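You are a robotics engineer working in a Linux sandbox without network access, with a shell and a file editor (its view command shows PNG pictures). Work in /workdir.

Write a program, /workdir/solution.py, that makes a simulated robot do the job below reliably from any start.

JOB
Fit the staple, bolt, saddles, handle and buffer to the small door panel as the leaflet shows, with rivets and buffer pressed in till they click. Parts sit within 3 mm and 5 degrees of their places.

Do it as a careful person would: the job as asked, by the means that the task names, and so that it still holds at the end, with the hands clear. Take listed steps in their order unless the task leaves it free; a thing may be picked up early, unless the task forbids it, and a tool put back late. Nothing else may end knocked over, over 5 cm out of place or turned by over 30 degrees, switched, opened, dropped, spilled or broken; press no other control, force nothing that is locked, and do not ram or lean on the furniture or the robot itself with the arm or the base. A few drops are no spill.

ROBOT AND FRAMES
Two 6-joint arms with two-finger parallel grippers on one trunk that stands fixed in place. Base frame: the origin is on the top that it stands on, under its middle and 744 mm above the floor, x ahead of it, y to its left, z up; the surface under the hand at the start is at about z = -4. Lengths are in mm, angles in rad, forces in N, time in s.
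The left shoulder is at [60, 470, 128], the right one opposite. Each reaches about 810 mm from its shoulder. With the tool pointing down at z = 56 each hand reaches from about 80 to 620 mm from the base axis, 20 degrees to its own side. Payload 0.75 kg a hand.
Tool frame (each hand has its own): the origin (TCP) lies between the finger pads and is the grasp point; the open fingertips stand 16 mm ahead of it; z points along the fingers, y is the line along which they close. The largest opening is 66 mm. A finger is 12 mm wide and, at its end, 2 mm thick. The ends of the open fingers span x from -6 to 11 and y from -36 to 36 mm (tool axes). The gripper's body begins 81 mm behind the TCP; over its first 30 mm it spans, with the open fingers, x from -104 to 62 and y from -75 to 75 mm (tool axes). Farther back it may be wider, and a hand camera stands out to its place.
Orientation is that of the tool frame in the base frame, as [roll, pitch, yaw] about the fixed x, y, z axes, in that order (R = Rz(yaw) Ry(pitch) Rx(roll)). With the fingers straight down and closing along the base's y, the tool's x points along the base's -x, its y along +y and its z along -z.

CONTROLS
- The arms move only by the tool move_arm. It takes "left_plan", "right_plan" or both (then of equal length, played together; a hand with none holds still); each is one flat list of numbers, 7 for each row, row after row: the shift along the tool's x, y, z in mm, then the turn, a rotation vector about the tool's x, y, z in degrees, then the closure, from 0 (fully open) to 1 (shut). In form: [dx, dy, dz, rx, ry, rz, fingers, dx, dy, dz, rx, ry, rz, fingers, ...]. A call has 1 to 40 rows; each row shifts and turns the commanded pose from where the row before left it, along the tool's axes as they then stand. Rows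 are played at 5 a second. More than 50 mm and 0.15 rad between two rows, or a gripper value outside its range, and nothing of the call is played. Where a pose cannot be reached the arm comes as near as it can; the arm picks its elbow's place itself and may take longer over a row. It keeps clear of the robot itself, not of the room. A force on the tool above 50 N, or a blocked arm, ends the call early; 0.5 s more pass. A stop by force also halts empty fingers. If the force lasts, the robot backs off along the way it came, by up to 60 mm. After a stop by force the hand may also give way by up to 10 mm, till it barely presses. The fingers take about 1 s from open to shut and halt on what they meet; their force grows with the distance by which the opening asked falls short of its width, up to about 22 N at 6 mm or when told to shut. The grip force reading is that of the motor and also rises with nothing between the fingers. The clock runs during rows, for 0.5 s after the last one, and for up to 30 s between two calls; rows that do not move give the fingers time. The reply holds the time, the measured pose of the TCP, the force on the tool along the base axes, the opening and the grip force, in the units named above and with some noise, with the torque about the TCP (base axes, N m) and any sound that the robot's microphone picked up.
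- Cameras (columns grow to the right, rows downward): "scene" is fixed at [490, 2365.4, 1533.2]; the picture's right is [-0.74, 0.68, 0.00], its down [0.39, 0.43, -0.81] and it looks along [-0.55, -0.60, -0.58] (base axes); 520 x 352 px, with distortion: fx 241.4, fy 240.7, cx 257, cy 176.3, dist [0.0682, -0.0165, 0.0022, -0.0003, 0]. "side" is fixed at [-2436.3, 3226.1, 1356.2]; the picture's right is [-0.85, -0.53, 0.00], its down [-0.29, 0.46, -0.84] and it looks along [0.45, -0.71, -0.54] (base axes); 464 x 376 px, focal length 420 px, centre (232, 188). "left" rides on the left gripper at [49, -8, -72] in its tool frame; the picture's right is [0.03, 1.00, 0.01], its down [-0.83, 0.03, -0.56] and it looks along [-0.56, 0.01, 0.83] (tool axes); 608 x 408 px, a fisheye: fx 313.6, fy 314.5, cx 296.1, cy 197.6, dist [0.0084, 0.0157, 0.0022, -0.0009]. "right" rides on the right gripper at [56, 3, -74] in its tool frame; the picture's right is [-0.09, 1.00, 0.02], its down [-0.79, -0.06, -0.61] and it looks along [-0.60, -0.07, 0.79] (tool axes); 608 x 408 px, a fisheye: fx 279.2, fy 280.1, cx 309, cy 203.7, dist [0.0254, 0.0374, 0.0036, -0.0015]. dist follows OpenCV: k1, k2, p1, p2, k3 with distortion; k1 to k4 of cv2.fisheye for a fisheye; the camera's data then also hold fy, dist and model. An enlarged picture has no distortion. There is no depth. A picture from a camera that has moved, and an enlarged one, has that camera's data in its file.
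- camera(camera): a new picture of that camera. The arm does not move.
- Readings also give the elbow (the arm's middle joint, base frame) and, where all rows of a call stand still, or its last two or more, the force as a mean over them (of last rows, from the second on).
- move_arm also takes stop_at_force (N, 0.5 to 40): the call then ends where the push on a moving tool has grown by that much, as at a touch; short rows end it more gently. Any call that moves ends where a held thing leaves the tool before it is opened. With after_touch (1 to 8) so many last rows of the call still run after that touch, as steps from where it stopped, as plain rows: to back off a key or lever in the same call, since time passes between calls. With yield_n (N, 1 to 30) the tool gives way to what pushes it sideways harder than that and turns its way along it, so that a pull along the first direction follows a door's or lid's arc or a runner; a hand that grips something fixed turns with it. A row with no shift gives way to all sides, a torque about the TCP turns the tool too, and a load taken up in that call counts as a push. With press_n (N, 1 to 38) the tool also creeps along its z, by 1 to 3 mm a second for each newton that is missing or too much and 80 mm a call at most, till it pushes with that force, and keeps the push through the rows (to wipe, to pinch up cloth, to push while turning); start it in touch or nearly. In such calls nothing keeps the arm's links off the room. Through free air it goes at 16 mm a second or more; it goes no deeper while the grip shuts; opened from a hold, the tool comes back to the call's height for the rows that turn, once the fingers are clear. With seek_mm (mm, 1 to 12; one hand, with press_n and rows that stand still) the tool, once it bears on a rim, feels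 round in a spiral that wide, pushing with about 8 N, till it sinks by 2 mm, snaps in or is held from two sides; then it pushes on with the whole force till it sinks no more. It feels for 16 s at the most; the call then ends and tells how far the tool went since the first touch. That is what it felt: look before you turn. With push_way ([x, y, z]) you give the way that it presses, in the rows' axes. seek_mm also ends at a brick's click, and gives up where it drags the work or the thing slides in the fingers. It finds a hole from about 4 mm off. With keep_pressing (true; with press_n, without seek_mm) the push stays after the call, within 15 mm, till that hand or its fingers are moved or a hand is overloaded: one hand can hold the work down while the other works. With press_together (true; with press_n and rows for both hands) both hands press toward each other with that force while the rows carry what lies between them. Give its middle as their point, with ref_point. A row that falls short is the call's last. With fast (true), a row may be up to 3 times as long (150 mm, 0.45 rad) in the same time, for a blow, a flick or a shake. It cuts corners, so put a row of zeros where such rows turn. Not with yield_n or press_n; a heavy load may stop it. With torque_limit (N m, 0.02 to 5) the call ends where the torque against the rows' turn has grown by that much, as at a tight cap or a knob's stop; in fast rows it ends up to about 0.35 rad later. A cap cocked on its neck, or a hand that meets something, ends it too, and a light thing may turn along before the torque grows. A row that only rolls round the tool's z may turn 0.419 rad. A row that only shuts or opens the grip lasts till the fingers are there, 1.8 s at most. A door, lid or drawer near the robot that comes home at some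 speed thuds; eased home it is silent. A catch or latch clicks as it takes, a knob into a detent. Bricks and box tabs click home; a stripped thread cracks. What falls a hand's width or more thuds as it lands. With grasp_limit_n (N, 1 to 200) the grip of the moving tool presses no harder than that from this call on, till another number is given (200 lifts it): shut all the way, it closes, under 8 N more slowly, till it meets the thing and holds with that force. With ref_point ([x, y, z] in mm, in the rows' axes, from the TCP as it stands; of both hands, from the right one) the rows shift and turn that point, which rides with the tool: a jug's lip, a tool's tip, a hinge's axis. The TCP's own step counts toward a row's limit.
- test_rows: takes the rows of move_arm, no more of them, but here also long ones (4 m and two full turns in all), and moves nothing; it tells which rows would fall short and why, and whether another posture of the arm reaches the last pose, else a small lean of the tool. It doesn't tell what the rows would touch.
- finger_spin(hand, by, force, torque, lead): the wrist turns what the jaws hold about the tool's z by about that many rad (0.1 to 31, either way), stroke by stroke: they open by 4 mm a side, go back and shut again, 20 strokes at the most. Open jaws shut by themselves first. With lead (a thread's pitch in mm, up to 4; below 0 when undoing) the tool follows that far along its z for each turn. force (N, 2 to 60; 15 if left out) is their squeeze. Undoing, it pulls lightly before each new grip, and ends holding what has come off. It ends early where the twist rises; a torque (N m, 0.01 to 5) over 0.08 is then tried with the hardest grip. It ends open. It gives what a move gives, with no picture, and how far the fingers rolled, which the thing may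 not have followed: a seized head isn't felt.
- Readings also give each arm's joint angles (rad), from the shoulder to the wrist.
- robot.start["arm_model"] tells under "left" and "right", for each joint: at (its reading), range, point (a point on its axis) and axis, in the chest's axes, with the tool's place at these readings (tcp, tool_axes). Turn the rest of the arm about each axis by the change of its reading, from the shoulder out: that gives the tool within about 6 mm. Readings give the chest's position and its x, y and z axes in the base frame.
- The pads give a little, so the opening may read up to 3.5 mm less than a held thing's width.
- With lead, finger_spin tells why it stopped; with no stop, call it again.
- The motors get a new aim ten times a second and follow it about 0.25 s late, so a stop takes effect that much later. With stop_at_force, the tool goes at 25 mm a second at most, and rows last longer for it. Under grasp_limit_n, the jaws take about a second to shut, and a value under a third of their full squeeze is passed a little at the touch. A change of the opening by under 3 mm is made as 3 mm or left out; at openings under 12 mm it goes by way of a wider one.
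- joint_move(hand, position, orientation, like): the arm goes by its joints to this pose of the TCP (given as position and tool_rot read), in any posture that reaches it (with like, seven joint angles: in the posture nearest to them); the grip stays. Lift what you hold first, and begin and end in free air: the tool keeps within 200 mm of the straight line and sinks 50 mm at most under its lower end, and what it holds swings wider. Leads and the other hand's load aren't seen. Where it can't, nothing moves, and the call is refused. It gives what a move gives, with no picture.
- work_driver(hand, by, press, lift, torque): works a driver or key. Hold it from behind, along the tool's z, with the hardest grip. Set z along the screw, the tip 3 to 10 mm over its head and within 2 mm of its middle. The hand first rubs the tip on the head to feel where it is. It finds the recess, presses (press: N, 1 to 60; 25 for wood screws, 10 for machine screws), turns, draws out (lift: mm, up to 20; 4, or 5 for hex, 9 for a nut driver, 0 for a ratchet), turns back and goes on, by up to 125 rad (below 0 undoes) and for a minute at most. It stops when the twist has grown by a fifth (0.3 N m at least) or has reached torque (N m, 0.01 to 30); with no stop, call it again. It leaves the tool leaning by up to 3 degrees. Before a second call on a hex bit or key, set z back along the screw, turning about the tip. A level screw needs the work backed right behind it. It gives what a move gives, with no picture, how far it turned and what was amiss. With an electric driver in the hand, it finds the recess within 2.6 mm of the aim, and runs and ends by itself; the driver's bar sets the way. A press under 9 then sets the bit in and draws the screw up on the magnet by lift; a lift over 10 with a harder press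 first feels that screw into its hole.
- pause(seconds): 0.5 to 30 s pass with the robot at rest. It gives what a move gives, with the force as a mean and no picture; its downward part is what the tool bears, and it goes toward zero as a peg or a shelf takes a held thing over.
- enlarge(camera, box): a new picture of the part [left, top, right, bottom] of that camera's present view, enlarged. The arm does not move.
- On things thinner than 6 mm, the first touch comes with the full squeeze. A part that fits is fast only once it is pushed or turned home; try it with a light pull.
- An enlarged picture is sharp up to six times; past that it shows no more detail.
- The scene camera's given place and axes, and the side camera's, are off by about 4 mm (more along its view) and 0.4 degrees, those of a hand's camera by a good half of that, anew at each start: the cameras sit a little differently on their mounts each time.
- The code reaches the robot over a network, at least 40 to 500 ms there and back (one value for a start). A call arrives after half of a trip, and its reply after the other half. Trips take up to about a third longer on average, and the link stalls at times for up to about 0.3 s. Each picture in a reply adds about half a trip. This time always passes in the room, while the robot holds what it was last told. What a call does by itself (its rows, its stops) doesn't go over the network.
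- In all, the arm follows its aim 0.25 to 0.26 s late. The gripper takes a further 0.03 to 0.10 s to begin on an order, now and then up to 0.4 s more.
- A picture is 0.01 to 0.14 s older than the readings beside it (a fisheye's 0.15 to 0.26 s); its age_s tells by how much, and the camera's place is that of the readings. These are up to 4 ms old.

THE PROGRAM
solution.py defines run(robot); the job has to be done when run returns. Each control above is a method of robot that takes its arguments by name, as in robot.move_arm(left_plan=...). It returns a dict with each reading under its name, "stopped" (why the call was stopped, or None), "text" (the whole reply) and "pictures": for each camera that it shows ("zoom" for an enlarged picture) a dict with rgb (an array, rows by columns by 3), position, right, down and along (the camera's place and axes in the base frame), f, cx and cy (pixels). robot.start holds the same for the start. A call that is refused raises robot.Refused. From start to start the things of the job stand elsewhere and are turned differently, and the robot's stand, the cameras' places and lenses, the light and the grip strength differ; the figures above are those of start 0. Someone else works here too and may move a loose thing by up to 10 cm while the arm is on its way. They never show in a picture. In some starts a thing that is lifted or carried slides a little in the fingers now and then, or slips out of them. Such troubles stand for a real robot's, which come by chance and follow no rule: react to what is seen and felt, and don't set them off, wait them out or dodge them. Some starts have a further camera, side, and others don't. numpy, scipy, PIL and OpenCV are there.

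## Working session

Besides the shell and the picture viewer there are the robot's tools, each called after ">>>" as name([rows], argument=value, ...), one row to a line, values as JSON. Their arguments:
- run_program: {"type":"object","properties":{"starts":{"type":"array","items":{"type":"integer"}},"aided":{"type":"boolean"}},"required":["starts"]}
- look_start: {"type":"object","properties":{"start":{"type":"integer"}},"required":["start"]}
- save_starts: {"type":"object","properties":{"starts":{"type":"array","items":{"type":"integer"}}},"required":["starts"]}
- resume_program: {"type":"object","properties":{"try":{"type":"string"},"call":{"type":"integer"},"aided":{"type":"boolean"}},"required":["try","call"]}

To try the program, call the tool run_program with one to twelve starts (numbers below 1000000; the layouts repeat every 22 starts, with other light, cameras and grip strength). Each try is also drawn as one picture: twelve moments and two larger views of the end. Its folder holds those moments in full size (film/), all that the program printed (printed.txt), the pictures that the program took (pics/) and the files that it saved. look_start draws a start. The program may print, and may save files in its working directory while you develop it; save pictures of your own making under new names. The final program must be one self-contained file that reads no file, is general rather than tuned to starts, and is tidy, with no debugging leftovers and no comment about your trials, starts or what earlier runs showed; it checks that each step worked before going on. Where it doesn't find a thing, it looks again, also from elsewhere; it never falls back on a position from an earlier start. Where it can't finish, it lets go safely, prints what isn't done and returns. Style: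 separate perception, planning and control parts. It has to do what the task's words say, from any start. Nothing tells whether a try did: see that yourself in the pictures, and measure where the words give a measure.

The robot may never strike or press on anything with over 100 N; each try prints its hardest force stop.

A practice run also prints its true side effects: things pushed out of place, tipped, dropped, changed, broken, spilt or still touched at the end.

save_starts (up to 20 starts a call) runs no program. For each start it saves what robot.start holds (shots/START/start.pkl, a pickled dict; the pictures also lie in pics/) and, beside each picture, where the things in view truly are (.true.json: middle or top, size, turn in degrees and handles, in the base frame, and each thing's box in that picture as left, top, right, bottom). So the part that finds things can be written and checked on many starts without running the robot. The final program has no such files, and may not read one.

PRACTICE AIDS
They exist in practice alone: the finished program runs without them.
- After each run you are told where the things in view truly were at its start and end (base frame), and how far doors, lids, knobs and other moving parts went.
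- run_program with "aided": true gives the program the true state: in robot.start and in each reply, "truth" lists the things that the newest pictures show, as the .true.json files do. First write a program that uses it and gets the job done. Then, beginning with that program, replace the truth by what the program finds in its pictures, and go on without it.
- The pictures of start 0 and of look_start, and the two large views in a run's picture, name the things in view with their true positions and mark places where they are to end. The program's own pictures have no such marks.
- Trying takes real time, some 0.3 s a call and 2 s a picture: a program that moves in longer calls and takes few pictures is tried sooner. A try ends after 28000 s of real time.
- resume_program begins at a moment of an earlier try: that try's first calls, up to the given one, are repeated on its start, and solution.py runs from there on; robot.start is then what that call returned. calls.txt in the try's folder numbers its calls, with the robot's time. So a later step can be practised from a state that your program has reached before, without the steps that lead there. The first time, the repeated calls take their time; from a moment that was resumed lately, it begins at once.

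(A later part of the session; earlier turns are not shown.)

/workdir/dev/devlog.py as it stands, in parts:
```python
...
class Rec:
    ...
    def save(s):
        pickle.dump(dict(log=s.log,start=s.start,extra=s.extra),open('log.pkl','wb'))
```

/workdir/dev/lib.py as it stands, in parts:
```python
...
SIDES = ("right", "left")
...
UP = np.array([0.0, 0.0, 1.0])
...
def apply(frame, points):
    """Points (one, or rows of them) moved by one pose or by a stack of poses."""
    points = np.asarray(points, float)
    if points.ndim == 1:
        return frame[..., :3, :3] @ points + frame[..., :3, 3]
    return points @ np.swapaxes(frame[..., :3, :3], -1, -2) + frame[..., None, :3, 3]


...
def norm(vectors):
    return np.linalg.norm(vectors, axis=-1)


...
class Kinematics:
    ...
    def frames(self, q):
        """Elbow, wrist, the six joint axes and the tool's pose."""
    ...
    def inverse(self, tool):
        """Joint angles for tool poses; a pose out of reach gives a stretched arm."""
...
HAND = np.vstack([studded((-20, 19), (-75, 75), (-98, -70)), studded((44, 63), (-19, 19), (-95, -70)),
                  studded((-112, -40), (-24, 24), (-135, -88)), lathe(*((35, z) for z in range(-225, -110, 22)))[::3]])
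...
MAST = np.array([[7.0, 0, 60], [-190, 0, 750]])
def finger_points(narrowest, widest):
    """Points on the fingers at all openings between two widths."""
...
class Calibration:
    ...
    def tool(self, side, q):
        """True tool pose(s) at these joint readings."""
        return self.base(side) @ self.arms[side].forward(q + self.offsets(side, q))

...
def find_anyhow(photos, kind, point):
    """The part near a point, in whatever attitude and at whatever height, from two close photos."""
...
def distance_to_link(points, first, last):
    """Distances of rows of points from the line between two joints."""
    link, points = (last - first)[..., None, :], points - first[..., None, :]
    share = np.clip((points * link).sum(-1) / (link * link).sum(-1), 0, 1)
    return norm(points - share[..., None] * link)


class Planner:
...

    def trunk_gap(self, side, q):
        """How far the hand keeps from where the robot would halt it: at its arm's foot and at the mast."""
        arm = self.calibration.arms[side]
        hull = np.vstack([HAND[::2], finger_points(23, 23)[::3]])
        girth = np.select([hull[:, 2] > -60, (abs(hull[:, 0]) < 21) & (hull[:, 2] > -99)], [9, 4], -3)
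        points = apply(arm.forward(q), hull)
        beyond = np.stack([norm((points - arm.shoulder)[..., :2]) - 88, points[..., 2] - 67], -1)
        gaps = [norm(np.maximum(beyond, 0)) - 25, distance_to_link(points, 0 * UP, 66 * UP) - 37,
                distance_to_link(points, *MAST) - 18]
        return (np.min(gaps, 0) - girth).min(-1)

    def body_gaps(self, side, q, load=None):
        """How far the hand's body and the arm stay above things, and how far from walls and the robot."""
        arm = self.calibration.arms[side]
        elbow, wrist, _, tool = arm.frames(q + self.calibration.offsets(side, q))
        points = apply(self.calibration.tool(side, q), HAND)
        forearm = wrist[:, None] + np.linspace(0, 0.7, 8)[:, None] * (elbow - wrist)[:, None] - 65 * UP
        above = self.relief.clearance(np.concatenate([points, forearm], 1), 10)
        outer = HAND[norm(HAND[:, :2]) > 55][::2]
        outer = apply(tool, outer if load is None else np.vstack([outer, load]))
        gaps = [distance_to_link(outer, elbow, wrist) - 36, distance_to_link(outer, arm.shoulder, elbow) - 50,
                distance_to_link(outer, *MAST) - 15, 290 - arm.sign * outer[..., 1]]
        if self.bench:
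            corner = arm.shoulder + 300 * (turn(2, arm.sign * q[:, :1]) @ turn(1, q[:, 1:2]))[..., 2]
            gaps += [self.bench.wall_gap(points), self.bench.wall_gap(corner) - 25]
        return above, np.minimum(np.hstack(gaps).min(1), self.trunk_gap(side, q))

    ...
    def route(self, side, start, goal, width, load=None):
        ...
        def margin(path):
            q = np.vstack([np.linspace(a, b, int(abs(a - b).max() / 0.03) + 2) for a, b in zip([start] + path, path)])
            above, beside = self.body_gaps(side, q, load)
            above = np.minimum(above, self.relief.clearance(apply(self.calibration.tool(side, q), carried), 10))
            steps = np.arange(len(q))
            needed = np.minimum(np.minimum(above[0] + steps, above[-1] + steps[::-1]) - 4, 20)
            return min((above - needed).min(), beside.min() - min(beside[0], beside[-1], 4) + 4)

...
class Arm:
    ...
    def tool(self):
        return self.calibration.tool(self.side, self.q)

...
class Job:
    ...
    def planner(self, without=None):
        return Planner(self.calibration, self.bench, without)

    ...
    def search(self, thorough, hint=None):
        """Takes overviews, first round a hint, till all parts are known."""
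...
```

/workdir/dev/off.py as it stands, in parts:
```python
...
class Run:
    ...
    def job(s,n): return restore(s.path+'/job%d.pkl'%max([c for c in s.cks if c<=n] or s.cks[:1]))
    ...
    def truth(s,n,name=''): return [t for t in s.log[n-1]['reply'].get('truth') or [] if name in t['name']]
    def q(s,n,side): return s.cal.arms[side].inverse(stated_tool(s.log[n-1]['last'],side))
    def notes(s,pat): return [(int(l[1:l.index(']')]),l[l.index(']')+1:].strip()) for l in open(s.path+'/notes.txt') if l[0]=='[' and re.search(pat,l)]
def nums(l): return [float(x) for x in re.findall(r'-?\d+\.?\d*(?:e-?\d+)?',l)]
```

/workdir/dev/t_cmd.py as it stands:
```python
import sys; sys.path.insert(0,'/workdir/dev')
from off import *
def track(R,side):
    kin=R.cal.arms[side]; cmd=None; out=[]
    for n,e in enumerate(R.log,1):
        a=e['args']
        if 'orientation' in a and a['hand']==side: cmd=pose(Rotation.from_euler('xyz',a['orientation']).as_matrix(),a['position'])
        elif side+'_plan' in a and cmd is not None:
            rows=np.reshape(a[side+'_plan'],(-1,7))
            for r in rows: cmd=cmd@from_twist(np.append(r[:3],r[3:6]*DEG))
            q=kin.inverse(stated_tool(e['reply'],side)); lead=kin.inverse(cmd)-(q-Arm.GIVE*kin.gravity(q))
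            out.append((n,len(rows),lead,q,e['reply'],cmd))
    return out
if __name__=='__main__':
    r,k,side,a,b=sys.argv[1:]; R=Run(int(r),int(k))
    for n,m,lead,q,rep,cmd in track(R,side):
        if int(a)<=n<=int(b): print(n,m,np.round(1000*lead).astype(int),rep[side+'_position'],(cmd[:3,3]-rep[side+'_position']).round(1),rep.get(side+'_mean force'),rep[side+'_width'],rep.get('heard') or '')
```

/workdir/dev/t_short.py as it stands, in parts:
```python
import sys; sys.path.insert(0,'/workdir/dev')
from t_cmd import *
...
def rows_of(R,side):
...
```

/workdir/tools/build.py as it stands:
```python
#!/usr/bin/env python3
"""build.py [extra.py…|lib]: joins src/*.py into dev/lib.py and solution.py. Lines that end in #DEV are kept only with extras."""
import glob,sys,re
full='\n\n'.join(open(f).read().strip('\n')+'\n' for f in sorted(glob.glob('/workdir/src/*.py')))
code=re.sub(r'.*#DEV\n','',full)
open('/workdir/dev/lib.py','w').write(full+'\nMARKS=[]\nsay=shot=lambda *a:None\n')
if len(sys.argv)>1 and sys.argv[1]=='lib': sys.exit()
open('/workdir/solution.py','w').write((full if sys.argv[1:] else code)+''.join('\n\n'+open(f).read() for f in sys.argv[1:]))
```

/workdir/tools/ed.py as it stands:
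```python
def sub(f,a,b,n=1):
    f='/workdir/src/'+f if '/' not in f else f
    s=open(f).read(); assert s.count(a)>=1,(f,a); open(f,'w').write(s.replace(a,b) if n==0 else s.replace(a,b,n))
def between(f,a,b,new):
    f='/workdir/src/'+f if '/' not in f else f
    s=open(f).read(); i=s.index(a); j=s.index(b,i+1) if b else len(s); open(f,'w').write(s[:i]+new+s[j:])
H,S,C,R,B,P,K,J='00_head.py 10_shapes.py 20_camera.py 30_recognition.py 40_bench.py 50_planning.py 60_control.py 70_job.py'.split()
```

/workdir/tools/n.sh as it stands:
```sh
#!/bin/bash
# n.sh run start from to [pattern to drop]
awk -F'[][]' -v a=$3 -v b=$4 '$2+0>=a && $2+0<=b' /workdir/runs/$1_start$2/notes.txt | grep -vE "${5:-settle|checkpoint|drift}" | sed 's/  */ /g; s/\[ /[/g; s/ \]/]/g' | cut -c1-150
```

View /tmp/o.png

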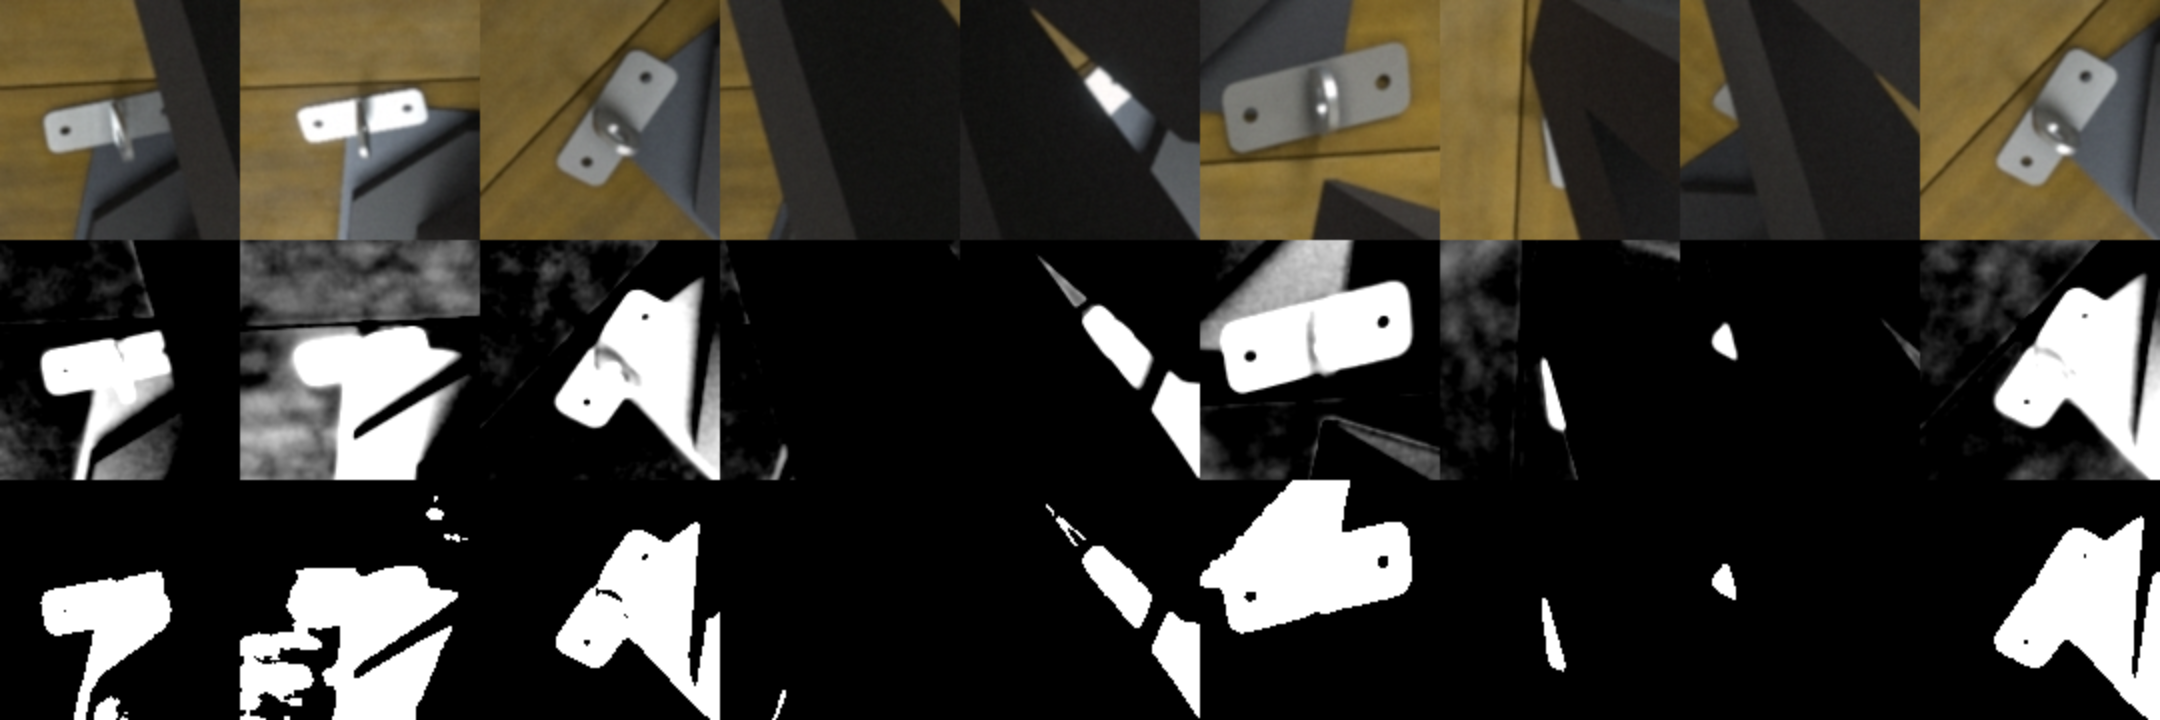

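View /tmp/o2.png

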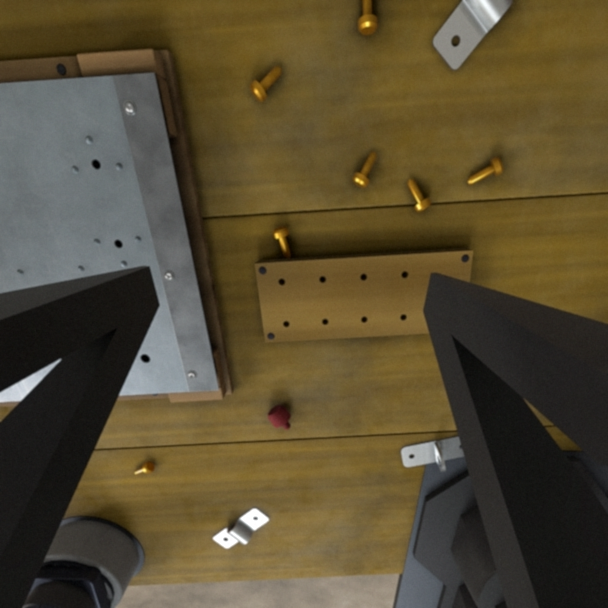

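```bash
cd /workdir && grep -n "overview\|saddle\|SETBACK" runs/029_start46/notes.txt | head -70 | cut -c1-150; for k in 50 51 54; do echo == $k; grep -B4 "SETBACK.*fell short" runs/029_start$k/notes.txt | cut -c1-170; done
```

```text
2:[37] overview 0 right ['staple', 'saddle', 'handle', 'bolt', 'rivet', 'buffer']
4:[39]  suspect saddle [  79.06 -145.76   -1.95] 0.74 ('saddle', (0.84), (1.0), True_)
10:[47] overview 1 left ['saddle', 'handle', 'bolt', 'rivet']
11:[49] overview 2 left ['saddle', 'handle', 'bolt', 'rivet']
14:[56] overview 3 left ['saddle', 'handle', 'bolt', 'rivet']
17:[60] overview 4 left ['saddle', 'handle', 'rivet']
20:[65] overview 5 right ['saddle', 'rivet']
26:[72] overview 6 right ['saddle', 'rivet']
27:[74] overview 7 right ['saddle', 'rivet']
28:[76] overview 8 right ['saddle', 'rivet']
30:[79] overview 9 right ['saddle']
31:[80]  suspect saddle [ 141.56 -361.63   -1.96] 0.5 ('saddle', (0.5), (1.0), False_)
32:[84]  examined saddle [ 140.15 -360.9   -15.25] tilt 99 gap -22.3 0.5 0.66
33:[87] overview 10 left ['saddle']
34:[89] overview 11 left ['saddle']
35:[91] overview 12 left ['saddle']
36:[96]  examined saddle [ 141.2  -357.56   -4.84] tilt 100 gap -7.7 0.51 0.76
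37:[98] overview 13 right ['saddle']
38:[100] overview 14 right ['saddle']
39:[102] overview 15 right ['saddle']
40:[105] overview 16 left ['saddle']
41:[107] overview 17 left ['saddle']
42:[109] overview 18 left ['saddle']
43:[112] overview 19 right ['saddle']
44:[114] overview 20 right ['saddle']
45:[116] overview 21 right ['saddle']
46:[118] overview 22 right ['saddle']
47:[121] overview 23 left ['saddle']
125:[220] move saddle 4 right True 0.9 [  79.22 -145.51   -1.9 ] grip 7 to [325.55 -23.79  19.74] leeway 0
139:[240]  seated saddle [-0.42 -0.47  0.44  0.   -0.17  0.12] 0.81 0.6 0.85
141:[240] SETBACK no saddle is in sight
145:[245]  seated saddle [ 0.32 -0.14  2.01 -2.97 -0.01  0.03] 2.61 0.2 0.45
148:[248]  seated saddle [-1.39  0.67  2.18 -2.72  0.48 -1.36] 3.61 0.2 0.45
151:[251]  seated saddle [-0.44 -0.36  0.42  0.11 -0.13  0.11] 0.77 0.6 0.85
152:[253] overview 0 right ['saddle']
153:[254]  suspect saddle [290.54 -73.92  30.02] 0.62 ('saddle', (0.56), (1.0), False_)
154:[258]  examined saddle [278.75 -79.05  11.78] tilt 74 gap -40.3 0.47 0.72
155:[260] overview 1 right ['saddle']
156:[261]  suspect saddle [ 331.25 -125.27   30.02] 0.53 ('saddle', (0.42), (1.0), False_)
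157:[265]  examined saddle [ 321.96 -140.88   37.1 ] tilt 90 gap 6.3 0.45 0.7
158:[267] overview 2 right ['saddle']
159:[268]  suspect saddle [509.03  17.94  -1.59] 0.61 ('saddle', (0.39), (1.0), False_)
160:[269]  suspect saddle [186.33 102.91  -1.91] 0.58 None
161:[275]  examined saddle [187.11 119.28  18.08] tilt 97 gap -4.6 0.52 0.56
162:[279]  examined saddle [505.19  19.43  15.01] tilt 92 gap -7.8 0.5 0.75
163:[281] overview 3 left ['saddle']
164:[282]  suspect saddle [234.95 123.09  30.07] 0.72 ('saddle', (0.62), (1.0), False_)
165:[286]  examined saddle [224.36 123.97   0.76] tilt 98 gap -21.4 0.48 0.52
166:[288] overview 4 left ['saddle']
167:[289]  suspect saddle [245.25 126.84  30.11] 0.66 ('saddle', (0.43), (1.0), False_)
168:[290]  suspect saddle [408.   333.86   1.91] 0.55 None
169:[291]  suspect saddle [ 88.93 230.04   1.92] 0.49 ('saddle', (0.38), (1.0), False_)
170:[292]  suspect saddle [324.62 272.06  -1.54] 0.45 None
171:[296]  examined saddle [408.73 321.27   2.44] tilt 88 gap -2.5 0.41 -0.05
172:[300]  examined saddle [335.47 278.37  -7.95] tilt 89 gap -31.3 0.47 0.52
173:[304]  examined saddle [ 91.22 227.17 -17.13] tilt 93 gap -20.5 0.42 -0.27
174:[307] overview 5 right ['saddle']
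175:[308]  suspect saddle [ 141.54 -362.36   -1.95] 0.63 ('saddle', (0.55), (1.0), True_)
177:[308] move saddle 5 right True 9.2 [ 142.64 -362.17   -1.46] grip 5 to [ 331.78 -127.67   19.74] leeway 0
191:[328]  seated saddle [-0.36 -0.   -0.26  0.16 -0.1  -0.78] 0.72 0.58 0.83
194:[331]  seated saddle [-0.48 -0.36  0.53  0.17 -0.11 -0.08] 0.88 0.62 0.87
212:[358]  seated saddle [-0.29 -0.   -0.37  0.18 -0.11 -0.8 ] 0.74 0.62 0.87
215:[361]  seated saddle [-0.32 -0.4   0.51 -0.07 -0.17 -0.03] 0.81 0.62 0.87
233:[383]  seated saddle [-0.32  0.18 -0.3   0.03 -0.15 -0.82] 0.85 0.6 0.85
236:[386]  seated saddle [ 0.25  0.02  0.49  0.01 -0.14 -1.01] 0.87 0.6 0.85
247:[406]  seated saddle [-0.3   0.18 -0.22  0.11 -0.12 -0.85] 0.82 0.62 0.87
265:[431]  seated saddle [ 0.02 -0.07 -0.23  0.05 -0.17 -0.67] 0.47 0.62 0.87
283:[453]  seated saddle [-0.24  0.04 -0.21  0.06 -0.08  0.99] 0.71 0.63 0.88
== 50
[153]  suspect rivet [ 261.29 -372.64    1.03] 0.4 None
[157]  examined rivet [ 194.77 -185.75   -5.88] tilt 78 gap -0.4 0.63 0.88
[157] checkpoint recovered wall 361
[157] move rivet 1 left True 5.1 [  98.26 -131.89   -5.54] grip 4 to [246.19 -43.44  27.  ] leeway 0
[160] SETBACK the left arm fell short
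--
[541]  pick moved [0.4  0.43 0.18] 0.7 0.74 1.0 0.66
[543]    settle 1 [ 0.05 -0.33 -0.65]
[544]  at grip [-0.08  0.02 -0.02] [-0.29, 0.82, 13.42]
[546]  shut 9.5 10.8 [-0.68  0.51  0.  ] 7
[548] SETBACK the right arm fell short
[548] checkpoint upset wall 1019
[551] SETBACK the right arm fell short
[551] checkpoint upset wall 1022
[554] SETBACK the right arm fell short
== 51
[484]   drift right [ 0.22 -0.4  -0.46] 0.49 0.96
[484]  seated handle [ 0.16  0.18  0.11 -0.03  0.07 -0.16] 0.42 0.81 1.06
[484] checkpoint  wall 908
[484] move rivet 12 right False 12.8 [ 124.59 -327.6    -1.44] grip 24 to [ 438.56 -334.62   -0.34] leeway 0
[486] SETBACK the right arm fell short
== 54
[427] !! snap None
[427]  press 5 4.4 [ 0.01  0.09 -0.17] 1
[429] checkpoint  wall 830
[429] move handle 10 left True 5.2 [193.96 397.76   8.47] grip 43 to [255.36 111.58  20.46] leeway 0
[431] SETBACK the left arm fell short
[431] checkpoint upset wall 834
[431] checkpoint recovered wall 834
[431] move handle 10 left True 5.5 [193.96 397.76   8.47] grip 10 to [255.36 111.58  20.46] leeway 0
[434]  pick moved [ 0.66 -0.4  -0.01] 0.9 0.73 1.0 0.64
[435] SETBACK the left arm fell short
```

```bash
cd /workdir/dev && cat t_short.py; cat > /tmp/a.py <<'EOF'
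import sys; sys.path.insert(0,'/workdir/dev')
from off import *
for k in (50,51,54):
    R=Run(29,k)
    for n,l in R.notes('fell short'):
        side=l.split()[2]; job=R.job(n); pl=job.planner(); q=R.q(n,side); q0=R.q(n-1,side)
        t=R.log[n-1]['reply']['text']; print(k,n,side,t[:260].replace('\n',' | '))
        print('   q0',q0,'q',q,'tcp',R.cal.tool(side,q)[:3,3],'trunk',pl.trunk_gap(side,np.array([q0,q])),'beside',pl.body_gaps(side,np.array([q0,q]))[1],'rows',len(R.log[n-1]['args'][side+'_plan'])//7)
EOF
OMP_NUM_THREADS=1 python3 /tmp/a.py; cd ..; bash tools/n.sh 029 50 536 580 drift | cut -c1-170;  bash tools/n.sh 029 54 429 460 drift | cut -c1-170
```

```text
import sys; sys.path.insert(0,'/workdir/dev')
from t_cmd import *
from lib import HAND
def rows_of(R,side):
    cmd=None
    for n,e in enumerate(R.log,1):
        a=e['args']
        if 'orientation' in a and a['hand']==side: cmd=pose(Rotation.from_euler('xyz',a['orientation']).as_matrix(),a['position'])
        elif side+'_plan' in a and cmd is not None:
            F=[cmd]
            for r in np.reshape(a[side+'_plan'],(-1,7)): cmd=cmd@from_twist(np.append(r[:3],r[3:6]*DEG)); F.append(cmd)
            yield n,np.array(F),e['reply']
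            if e['reply']['stopped'] or 'out of reach' in e['reply']['text']: cmd=None
if __name__=='__main__':
  for r,k in zip(*[map(int,sys.argv[1:])]*2):
    R=Run(r,k); pl=R.job(9999).planner(); seen=set()
    for side in SIDES:
        kin=R.cal.arms[side]
        for n,F,rep in rows_of(R,side):
            m=re.search(r"\(row (\d+): the arm would meet the robot's body; short by ([\d.]+) mm",rep['text'])
            if not m or m[0] in seen: continue
            seen.add(m[0]); i=int(m[1]); q=kin.inverse(F[i-1:i+1]); P=apply(F[i],HAND); el=kin.frames(q[1])[0]
            L=(P-kin.shoulder)@turn(2,kin.sign*q[1,0]); j=norm(L[:,:2]).argmin()
            print(k,n,side,i,m[2],'step %.0f'%norm(F[i,:3,3]-F[i-1,:3,3]),'trunk',pl.trunk_gap(side,q),'nearest',HAND[j].round(),L[j].round(),'upper %.0f'%distance_to_link(P,kin.shoulder,el).min(),q[1])
50 160 left t: 286.9 | left_position: [105.5, -127.5, 60.8] | left_tool_rot: [3.13, -0.515, -0.193] | left_contact_force: [0.1, 6.7, -0.5] | left_ft_torque: [-0.02, 0.05, 0.04] | left_width: 22.2 | left_grasp_force: 0.1 | left_joint angles: [1.658, 0.955, 0.0, 0.677, -0.515, 1.454, -1.
   q0 [ 0.01 -0.39  2.    0.41  1.53 -1.58] q [ 1.66  0.95  0.68 -0.51  1.45 -1.63] tcp [ 108.57 -119.06   60.25] trunk [179.51  48.44] beside [63.34 48.44] rows 32
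50 548 right t: 993.0 | left_position: [300.6, 391.1, 230.1] | left_tool_rot: [3.135, 0.4, 1.567] | left_contact_force: [1.4, -0.5, 1.5] | left_ft_torque: [0.02, -0.08, 0.02] | left_width: 65.9 | left_grasp_force: 0.1 | left_joint angles: [0.005, -0.394, 0.0, 2.011, 0.4, 1.52, -1.588] | l
   q0 [ 0.89 -0.03  2.39 -0.14  1.29 -0.12] q [ 1.67  1.04  0.49 -0.56  1.27 -1.95] tcp [101.62 181.67  75.65] trunk [28.7  58.78] beside [28.7  57.33] rows 28
50 551 right t: 996.1 | left_position: [300.6, 391.1, 230.1] | left_tool_rot: [3.135, 0.4, 1.567] | left_contact_force: [1.4, 0.0, 0.8] | left_ft_torque: [0.03, -0.05, 0.02] | left_width: 65.9 | left_grasp_force: 0.1 | left_joint angles: [0.005, -0.394, 0.0, 2.011, 0.4, 1.52, -1.588] | le
   q0 [ 1.67  1.04  0.49 -0.57  1.27 -1.95] q [ 1.67  1.04  0.49 -0.56  1.27 -1.96] tcp [102.32 182.41  78.64] trunk [58.62 59.95] beside [57.13 57.03] rows 24
50 554 right t: 999.3 | left_position: [300.6, 391.1, 230.1] | left_tool_rot: [3.135, 0.4, 1.567] | left_contact_force: [1.6, 0.0, 0.6] | left_ft_torque: [0.06, -0.07, 0.01] | left_width: 65.9 | left_grasp_force: 0.1 | left_joint angles: [0.005, -0.394, 0.0, 2.011, 0.4, 1.52, -1.588] | le
   q0 [ 1.67  1.04  0.49 -0.57  1.28 -1.96] q [ 1.67  1.04  0.5  -0.56  1.27 -1.95] tcp [102.56 181.86  76.54] trunk [59.39 58.45] beside [56.98 57.44] rows 24
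51 486 right t: 934.1 | left_position: [300.1, 389.8, 232.2] | left_tool_rot: [3.135, 0.4, 1.573] | left_contact_force: [1.9, -0.1, 1.1] | left_ft_torque: [0.06, 0.05, 0.01] | left_width: 66.1 | left_grasp_force: 0.1 | left_joint angles: [0.01, -0.396, 0.0, 2.005, 0.4, 1.524, -1.576] | le
   q0 [ 0.01 -0.4   2.01  0.4   1.52 -1.57] q [ 0.82 -0.15  2.48  0.21  1.29 -2.66] tcp [ 126.61 -326.83   56.11] trunk [177.8   12.48] beside [40.71 12.48] rows 19
54 431 left t: 826.0 | left_position: [198.0, 385.8, 81.6] | left_tool_rot: [-3.107, 0.264, 1.457] | left_contact_force: [2.0, -0.7, 0.2] | left_ft_torque: [0.0, 0.07, -0.01] | left_width: 24.6 | left_grasp_force: 0.1 | left_joint angles: [0.218, -0.569, 0.0, 2.62, 0.297, 1.117, -1.607
   q0 [ 0.01 -0.4   2.01  0.4   1.52 -1.57] q [ 0.22 -0.57  2.62  0.3   1.12 -1.61] tcp [202.5  392.58  79.58] trunk [176.67  24.23] beside [62.93 24.23] rows 10
54 435 left t: 834.9 | left_position: [192.2, 395.1, 63.4] | left_tool_rot: [3.093, -0.255, -1.693] | left_contact_force: [0.4, -0.7, 0.2] | left_ft_torque: [0.04, 0.07, -0.04] | left_width: 24.6 | left_grasp_force: 0.2 | left_joint angles: [0.175, -0.543, 0.0, 2.674, 0.295, 1.066, 1.4
   q0 [ 0.18 -0.57  2.66  0.29  1.09  1.48] q [ 0.17 -0.54  2.67  0.29  1.07  1.47] tcp [196.33 402.15  61.44] trunk [12.99 11.03] beside [12.99 11.03] rows 5
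[538] seated handle [-0.04 -0.45 0.15 0.07 0.01 0.27] 0.77 0.73 0.98
[538] checkpoint wall 1002
[538] move rivet 11 right False 12.1 [174.45 -357.66 -5.51] grip 30 to [105.07 162.93 -4.35] leeway 0
[541] pick moved [0.4 0.43 0.18] 0.7 0.74 1.0 0.66
[543] settle 1 [0.05 -0.33 -0.65]
[544] at grip [-0.08 0.02 -0.02] [-0.29, 0.82, 13.42]
[546] shut 9.5 10.8 [-0.68 0.51 0.] 7
[548] SETBACK the right arm fell short
[548] checkpoint upset wall 1019
[551] SETBACK the right arm fell short
[551] checkpoint upset wall 1022
[554] SETBACK the right arm fell short
[554] checkpoint upset wall 1025
[559] overview 0 right ['rivet']
[560] suspect rivet [113.46 191.14 -5.59] 0.51 ('rivet', (0.4), (1.0), False_)
[566] examined rivet [112.82 191.05 -6.19] tilt 79 gap -0.7 0.65 0.9
[566] checkpoint recovered wall 1046
[566] move rivet 11 left True 5.1 [112.85 191.04 -5.5] grip 2 to [311.31 75.72 27.] leeway 0
[568] pick moved [-0.13 0.05 0.18] 0.3 0.64 1.0 0.65
[573] settle 4 [-0.47 0.33 0.76]
[574] at grip [0.06 -0.53 0.23] [0.7, 2.16, 9.17]
[575] shut 9.5 10.8 [-0.7 0.3 0.26] 13
[579] held [0.43 0.09 -0.2 -0.61 0.08 0.04] 0.7 9.5
[429] checkpoint wall 830
[429] move handle 10 left True 5.2 [193.96 397.76 8.47] grip 43 to [255.36 111.58 20.46] leeway 0
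[431] SETBACK the left arm fell short
[431] checkpoint upset wall 834
[431] checkpoint recovered wall 834
[431] move handle 10 left True 5.5 [193.96 397.76 8.47] grip 10 to [255.36 111.58 20.46] leeway 0
[434] pick moved [0.66 -0.4 -0.01] 0.9 0.73 1.0 0.64
[435] SETBACK the left arm fell short
[435] checkpoint upset wall 840
[438] overview 0 left ['handle']
[439] suspect handle [194.12 398.15 8.39] 0.71 ('handle', (0.74), (1.0), True_)
[439] checkpoint recovered wall 846
[439] move handle 10 left True 7.0 [194.13 397.8 8.48] grip 50 to [255.36 111.58 20.46] leeway 0
[441] pick moved [0.78 -0.49 -0.02] 1.1 0.7 0.57 0.74
[444] settle 2 [0.03 0.38 -0.21]
[445] at grip [0.63 -0.32 -0.43] [0.2, -0.3, 1.32]
[446] shut 7.6 8.6 [0.4 -0.3 -0.62] 2
[450] held [0.36 0.14 0.25 -0.14 -0.37 0.28] 0.73 7.6
[452] settle 1 [-0.3 -0.27 -0.08]
[453] down [-1.08 -0.36 3.38] 4 2.2 [-0.37, -0.17, 0.42]
[455] settle 2 [-0.15 -0.04 -0.84]
[456] down [0.17 -0.58 0.27] -2 2.2 [-1.07, 1.45, 4.61]
[460] seated handle [0.27 -0.47 0.09 -0.19 -0.02 -0.05] 0.61 0.77 1.02
[460] checkpoint wall 877
[460] move rivet 11 right False 9.3 [381.37 -203.42 -4.65] grip 18 to [104.13 115.87 -3.57] leeway 0
```

```bash
cd /workdir/dev && cat > /tmp/a.py <<'EOF'
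import sys; sys.path.insert(0,'/workdir/dev')
from off import *
for k in (50,51,54):
    R=Run(29,k)
    for n,l in R.notes('fell short'):
        t=R.log[n-1]['reply']['text']; print(k,n,[x for x in t.split('\n') if 'reach' in x])
EOF
OMP_NUM_THREADS=1 python3 /tmp/a.py; OMP_NUM_THREADS=1 python3 t_short.py 29 50 29 51 29 54; grep -l "fell short" ../runs/*/notes.txt
```

```text
50 160 ["left hand out of reach, approached as far as the arm can: row 28 (row 28: the arm would meet the robot's body; short by 32.0 mm and 0.07 rad)"]
50 548 ["right hand out of reach, approached as far as the arm can: row 23 (row 23: the arm would meet the robot's body; short by 8.0 mm and 0.035 rad)"]
50 551 ["right hand out of reach, approached as far as the arm can: row 1 (row 1: the arm would meet the robot's body; short by 30.0 mm and 0.052 rad)"]
50 554 ["right hand out of reach, approached as far as the arm can: row 1 (row 1: the arm would meet the robot's body; short by 24.0 mm and 0.035 rad)"]
51 486 ["right hand out of reach, approached as far as the arm can: row 15 (row 15: the arm would meet the robot's body; short by 6.0 mm and 0.052 rad)"]
54 431 ["left hand out of reach, approached as far as the arm can: row 6 (row 6: the arm would meet the robot's body; short by 14.0 mm and 0.017 rad)"]
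54 435 ["left hand out of reach, approached as far as the arm can: row 2 (row 2: the arm would meet the robot's body; short by 4.0 mm and 0.0 rad)"]
50 548 right 23 8.0 step 27 trunk [63.73 61.66] nearest [   0.   35. -225.] [549.  -4. 134.] upper 262 [ 1.68  1.04  0.48 -0.58  1.26 -1.97]
50 551 right 1 30.0 step 32 trunk [66.   54.06] nearest [-112.   24. -135.] [551.  37. -21.] upper 262 [ 1.67  1.06  0.49 -0.57  1.27 -1.95]
50 554 right 1 24.0 step 34 trunk [66.71 54.06] nearest [-112.   24. -135.] [550.  36. -19.] upper 262 [ 1.67  1.06  0.49 -0.57  1.27 -1.96]
50 160 left 28 32.0 step 35 trunk [54.95 41.42] nearest [-20. -75. -98.] [519.  45.   4.] upper 259 [ 1.71  1.01  0.58 -0.55  1.47 -1.64]
51 486 right 15 6.0 step 17 trunk [19.63  8.36] nearest [-112.   24.  -88.] [86. 54. 55.] upper 99 [ 0.85 -0.15  2.49  0.2   1.28 -2.69]
54 431 left 6 14.0 step 34 trunk [41.58 14.55] nearest [ 19. -75. -98.] [ 69. -14.  37.] upper 73 [ 0.22 -0.59  2.66  0.29  1.09 -1.62]
54 435 left 2 4.0 step 5 trunk [11.47 10.27] nearest [-20.  75. -98.] [ 70. -10.  25.] upper 72 [ 0.18 -0.54  2.68  0.3   1.04  1.47]
../runs/025_start10/notes.txt
../runs/025_start31/notes.txt
../runs/025_start7/notes.txt
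../runs/027_start32/notes.txt
../runs/027_start7/notes.txt
../runs/029_start50/notes.txt
../runs/029_start51/notes.txt
../runs/029_start54/notes.txt
```

```bash
cd /workdir/dev && cat > /tmp/a.py <<'EOF'
import sys; sys.path.insert(0,'/workdir/dev')
from t_short import *
from lib import MAST,finger_points
import os
rows=[]
for d in sorted(glob.glob('/workdir/runs/02[579]_start*')):
    r,k=map(int,re.findall(r'(\d+)_start(\d+)',d)[0])
    if not glob.glob(d+'/job*.pkl'): continue
    R=Run(r,k); pl=R.job(9999).planner()
    for side in SIDES:
        kin=R.cal.arms[side]
        for n,F,rep in rows_of(R,side):
            m=re.search(r"\(row (\d+): the arm would meet the robot's body; short by ([\d.]+) mm",rep['text'])
            if m and side+' hand out' not in rep['text']: m=None
            if rep['stopped']: continue
            if m:
                i=int(m[1]); step=norm(F[i,:3,3]-F[i-1,:3,3]); q=kin.inverse(F[i-1:i+1]); s=np.clip(1-float(m[2])/step,0,1)
                Q=np.vstack([kin.inverse(F[1:i]),q[0]+s*(q[1]-q[0]),q[1]]); lab=[0]*(i-1)+[1,2]
            else: Q=kin.inverse(F[1:]); lab=[0]*len(Q)
            el,wr,_,T=kin.frames(Q); fore=wr[:,None]+np.linspace(0,1,16)[:,None]*(el-wr)[:,None]
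            a=pl.trunk_gap(side,Q); b=distance_to_link(fore,*MAST).min(1); c=norm(apply(T,HAND)-kin.shoulder).min(1)
            for j in range(len(Q)): rows.append((r,k,n,kin.sign,lab[j],a[j],b[j],c[j],*Q[j]))
rows=np.array(rows); np.save('/tmp/rows.npy',rows)
ok=rows[rows[:,4]==0]
for col,name in ((5,'trunk'),(6,'fore-mast'),(7,'shoulder')):
    o=ok[np.argsort(ok[:,col])]; seen=set(); out=[]
    for x in o:
        key=(x[0],x[1],x[2]//15)
        if key in seen: continue
        seen.add(key); out.append('%d/%d:%.0f'%(x[1],x[2],x[col]))
        if len(out)>14: break
    print(name,*out)
print(rows[rows[:,4]>0][:,:8])
EOF
OMP_NUM_THREADS=1 python3 /tmp/a.py
```

```text
trunk 24/212:0 2/256:0 47/519:1 46/312:1 46/315:2 2/253:3 7/547:3 24/209:4 51/564:4 10/406:4 10/404:4 47/214:4 0/458:4 29/528:4 22/520:5
fore-mast 31/568:63 31/570:65 50/160:66 6/492:68 31/551:68 50/548:74 50/558:79 50/627:80 54/529:83 32/518:84 10/512:84 28/539:85 53/589:85 6/496:85 50/630:86
shoulder 32/418:71 54/433:72 54/435:72 22/519:79 0/453:79 52/280:93 32/420:95 2/255:100 2/253:100 32/403:100 24/211:101 44/235:101 24/209:101 29/345:102 29/344:102
[[ 25.    10.   402.    -1.     1.    13.63 444.3  135.87]
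 [ 25.    10.   402.    -1.     2.     4.13 430.56 128.34]
 [ 25.    31.   544.     1.     1.    12.35 168.61 239.3 ]
 [ 25.    31.   544.     1.     2.    12.7  166.08 239.28]
 [ 25.    31.   551.     1.     1.    12.2  168.54 239.43]
 [ 25.    31.   551.     1.     2.    12.6  166.05 239.35]
 [ 25.    31.   558.     1.     1.    12.28 168.77 239.48]
 [ 25.    31.   558.     1.     2.    12.58 165.99 239.39]
 [ 25.    31.   565.     1.     1.    12.26 168.76 239.51]
 [ 25.    31.   565.     1.     2.    12.57 166.01 239.39]
 [ 25.    31.   572.     1.     1.    12.22 168.57 239.41]
 [ 25.    31.   572.     1.     2.    12.59 166.05 239.36]
 [ 25.    31.   579.     1.     1.    12.21 168.58 239.41]
 [ 25.    31.   579.     1.     2.    12.57 166.05 239.37]
 [ 25.    31.   586.     1.     1.    12.11 168.08 239.34]
 [ 25.    31.   586.     1.     2.    12.6  166.06 239.35]
 [ 25.    31.   593.     1.     1.    12.12 168.26 239.41]
 [ 25.    31.   593.     1.     2.    12.6  166.01 239.37]
 [ 25.    31.   600.     1.     1.    12.15 168.31 239.38]
 [ 25.    31.   600.     1.     2.    12.62 166.06 239.34]
 [ 25.    31.   607.     1.     1.    12.14 168.29 239.39]
 [ 25.    31.   607.     1.     2.    12.56 166.01 239.39]
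 [ 25.     7.   417.     1.     1.    13.32 386.12 120.13]
 [ 25.     7.   417.     1.     2.     8.56 380.32 113.78]
 [ 25.     7.   424.     1.     1.    13.37 385.98 120.14]
 [ 25.     7.   424.     1.     2.     8.59 380.24 113.8 ]
 [ 25.     7.   431.     1.     1.    12.69 385.15 119.21]
 [ 25.     7.   431.     1.     2.     8.58 380.23 113.8 ]
 [ 25.     7.   438.     1.     1.    13.38 385.98 120.13]
 [ 25.     7.   438.     1.     2.     8.57 380.27 113.77]
 [ 25.     7.   445.     1.     1.    12.68 385.2  119.19]
 [ 25.     7.   445.     1.     2.     8.56 380.28 113.78]
 [ 25.     7.   452.     1.     1.    11.36 383.53 117.4 ]
 [ 25.     7.   452.     1.     2.     8.61 380.25 113.79]
 [ 25.     7.   459.     1.     1.    12.05 384.33 118.34]
 [ 25.     7.   459.     1.     2.     8.62 380.23 113.83]
 [ 25.     7.   466.     1.     1.    12.   384.33 118.29]
 [ 25.     7.   466.     1.     2.     8.55 380.28 113.76]
 [ 25.     7.   473.     1.     1.    13.4  386.07 120.16]
 [ 25.     7.   473.     1.     2.     8.58 380.34 113.79]
 [ 25.     7.   480.     1.     1.    11.32 383.52 117.41]
 [ 25.     7.   480.     1.     2.     8.55 380.29 113.79]
 [ 25.     7.   487.     1.     1.    11.34 383.5  117.42]
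 [ 25.     7.   487.     1.     2.     8.59 380.25 113.81]
 [ 25.     7.   494.     1.     1.    12.72 385.14 119.28]
 [ 25.     7.   494.     1.     2.     8.58 380.27 113.83]
 [ 25.     7.   501.     1.     1.    13.35 386.   120.09]
 [ 25.     7.   501.     1.     2.     8.52 380.32 113.72]
 [ 27.    32.   403.    -1.     1.    22.42 474.87  86.27]
 [ 27.    32.   403.    -1.     2.    11.06 467.8   74.99]
 [ 27.    32.   407.    -1.     1.    11.86 487.3   72.41]
 [ 27.    32.   407.    -1.     2.    10.97 487.36  72.28]
 [ 27.    32.   414.    -1.     1.    18.   487.91  84.02]
 [ 27.    32.   414.    -1.     2.    16.71 487.88  80.51]
 [ 27.    32.   418.    -1.     1.    11.03 487.3   71.37]
 [ 27.    32.   418.    -1.     2.    10.5  487.41  71.7 ]
 [ 27.    32.   425.    -1.     1.    14.65 466.02 124.54]
 [ 27.    32.   425.    -1.     2.     7.57 464.47 118.2 ]
 [ 27.     7.   407.     1.     1.    16.77 377.18 115.24]
 [ 27.     7.   407.     1.     2.    12.4  372.45 110.42]
 [ 27.     7.   415.     1.     1.    13.26 389.32 121.69]
 [ 27.     7.   415.     1.     2.     9.11 384.5  116.35]
 [ 27.     7.   423.     1.     1.    16.81 377.04 115.35]
 [ 27.     7.   423.     1.     2.    12.41 372.35 110.36]
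 [ 27.     7.   431.     1.     1.    13.22 389.32 121.75]
 [ 27.     7.   431.     1.     2.     9.08 384.47 116.4 ]
 [ 29.    50.   548.     1.     1.    62.5   59.64 552.54]
 [ 29.    50.   548.     1.     2.    61.66  53.22 552.77]
 [ 29.    50.   551.     1.     1.    65.17  59.64 553.28]
 [ 29.    50.   551.     1.     2.    54.06  53.24 552.56]
 [ 29.    50.   554.     1.     1.    63.58  58.42 553.02]
 [ 29.    50.   554.     1.     2.    54.06  53.45 552.  ]
 [ 29.    50.   160.    -1.     1.    55.33  63.49 514.85]
 [ 29.    50.   160.    -1.     2.    41.42  34.67 520.51]
 [ 29.    51.   486.     1.     1.    12.46 387.74 120.88]
 [ 29.    51.   486.     1.     2.     8.36 382.8  115.47]
 [ 29.    54.   431.    -1.     1.    25.71 488.06  83.22]
 [ 29.    54.   431.    -1.     2.    14.55 487.55  73.04]
 [ 29.    54.   435.    -1.     1.    11.28 487.28  71.75]
 [ 29.    54.   435.    -1.     2.    10.27 487.35  71.76]]
```

```bash
cd /workdir && cat > /tmp/e.py <<'EOF'
import sys; sys.path.insert(0,'/workdir/tools')
from ed import *
between(P,'    def trunk_gap','    def body_gaps','''    def trunk_gap(self, side, q):
        """How far hand and forearm keep from where the robot would halt them: at the arm's foot and at the mast."""
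        arm = self.calibration.arms[side]
        elbow, wrist, _, tool = arm.frames(q)
        hull = np.vstack([HAND[::2], finger_points(23, 23)[::3]])
        girth = np.select([hull[:, 2] > -60, (abs(hull[:, 0]) < 21) & (hull[:, 2] > -99)], [9, 4], -3)
        points, forearm = apply(tool, hull), np.linspace(wrist, elbow, 12, axis=-2)
        beyond = np.stack([norm((points - arm.shoulder)[..., :2]) - 88, points[..., 2] - 67], -1)
        gaps = [norm(np.maximum(beyond, 0)) - 25, norm(points - arm.shoulder) - 73,
                distance_to_link(points, 0 * UP, 66 * UP) - 37, distance_to_link(points, *MAST) - 18]
        return np.minimum((np.min(gaps, 0) - girth).min(-1), distance_to_link(forearm, *MAST).min(-1) - 66)

''')
sub(P,'min(beside[0], beside[-1], 4) + 4','min(beside[0], beside[-1], 16) + 4')
sub(P,'forearm = wrist[:, None] + np.linspace(0, 0.7, 8)[:, None] * (elbow - wrist)[:, None] - 65 * UP','forearm = np.linspace(wrist, elbow, 11, axis=1)[:, :8] - 65 * UP')
EOF
python3 /tmp/e.py; python3 tools/build.py lib; cd dev; cat > t_exam.py <<'EOF'
"""re-runs find_anyhow on all examined suspects; saves sightings with truth labels"""
import sys; sys.path.insert(0,'/workdir/dev')
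from off import *
import pickle
out=[]
for j,d in enumerate(sorted(glob.glob('/workdir/runs/02[579]_start*'))):
    if j%2!=int(sys.argv[1]): continue
    r,k=map(int,re.findall(r'(\d+)_start(\d+)',d)[0])
    if not glob.glob(d+'/job*.pkl'): continue
    R=Run(r,k)
    for n,l in R.notes(' examined')[:22]:
        B=R.job(n).bench; kind=B.kinds[l.split()[1]]; mid=np.array(nums(l)[:3])
        ns=[e['n'] for e in R.Z if e['n']<=n][-2:]; P=[R[m] for m in ns]
        seen=find_anyhow(P,kind,mid)
        if not seen: continue
        T=[t for m in range(max(1,n-40),n+1) for t in R.truth(m,kind.name) if (kind.name!='bolt' or 'saddle' not in t['name'])]
        dist=min([norm(np.array(t['middle'])-seen.middle) for t in T],default=999)
        out.append((r,k,ns,kind.name,seen.pose,seen.support,dist))
pickle.dump(out,open('/tmp/exam%s.pkl'%sys.argv[1],'wb'))
EOF
grep -c examined ../runs/02[579]_start*/notes.txt | tr '\n' ' ' | sed 's/..\/runs\///g; s/\/notes.txt//g'; export OMP_NUM_THREADS=1; time (python3 t_exam.py 0 & python3 t_exam.py 1; wait)
```

```text
025_start0:3 025_start10:9 025_start11:1 025_start2:2 025_start23:2 025_start26:7 025_start27:42 025_start3:0 025_start30:1 025_start31:5 025_start6:2 025_start7:2 027_start0:3 027_start22:1 027_start24:1 027_start25:8 027_start27:6 027_start28:1 027_start29:5 027_start31:4 027_start32:7 027_start33:2 027_start45:5 027_start7:3 029_start44:6 029_start46:11 029_start47:14 029_start48:3 029_start49:3 029_start50:10 029_start51:3 029_start52:38 029_start53:2 029_start54:8 029_start55:3 029_start67:3 Traceback (most recent call last):
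  File "/workdir/dev/t_exam.py", line 17, in <module>
    dist=min([norm(np.array(t['middle'])-seen.middle) for t in T],default=999)
                            ~^^^^^^^^^^
KeyError: 'middle'
Traceback (most recent call last):
  File "/workdir/dev/t_exam.py", line 17, in <module>
    dist=min([norm(np.array(t['middle'])-seen.middle) for t in T],default=999)
                            ~^^^^^^^^^^
KeyError: 'middle'

real	0m5.254s
user	0m9.541s
sys	0m0.152s
```

```bash
cd /workdir/dev && python3 - <<'EOF'
import sys; sys.path.insert(0,'/workdir/dev')
from off import *
R=Run(29,46); print(R.truth(80,'saddle'))
EOF
```

```text
[{'name': 'bolt saddle', 'centre': [140.0, -362.0, -2.0], 'size': [21.0, 62.0, 13.0], 'yaw': -101.0, 'tilt': 0, 'foot_top_z': [-8.0, 4.0]}, {'name': 'bolt saddle', 'centre': [78.0, -145.0, -2.0], 'size': [21.0, 62.0, 13.0], 'yaw': -140.0, 'tilt': 0, 'foot_top_z': [-8.0, 4.0]}]
```

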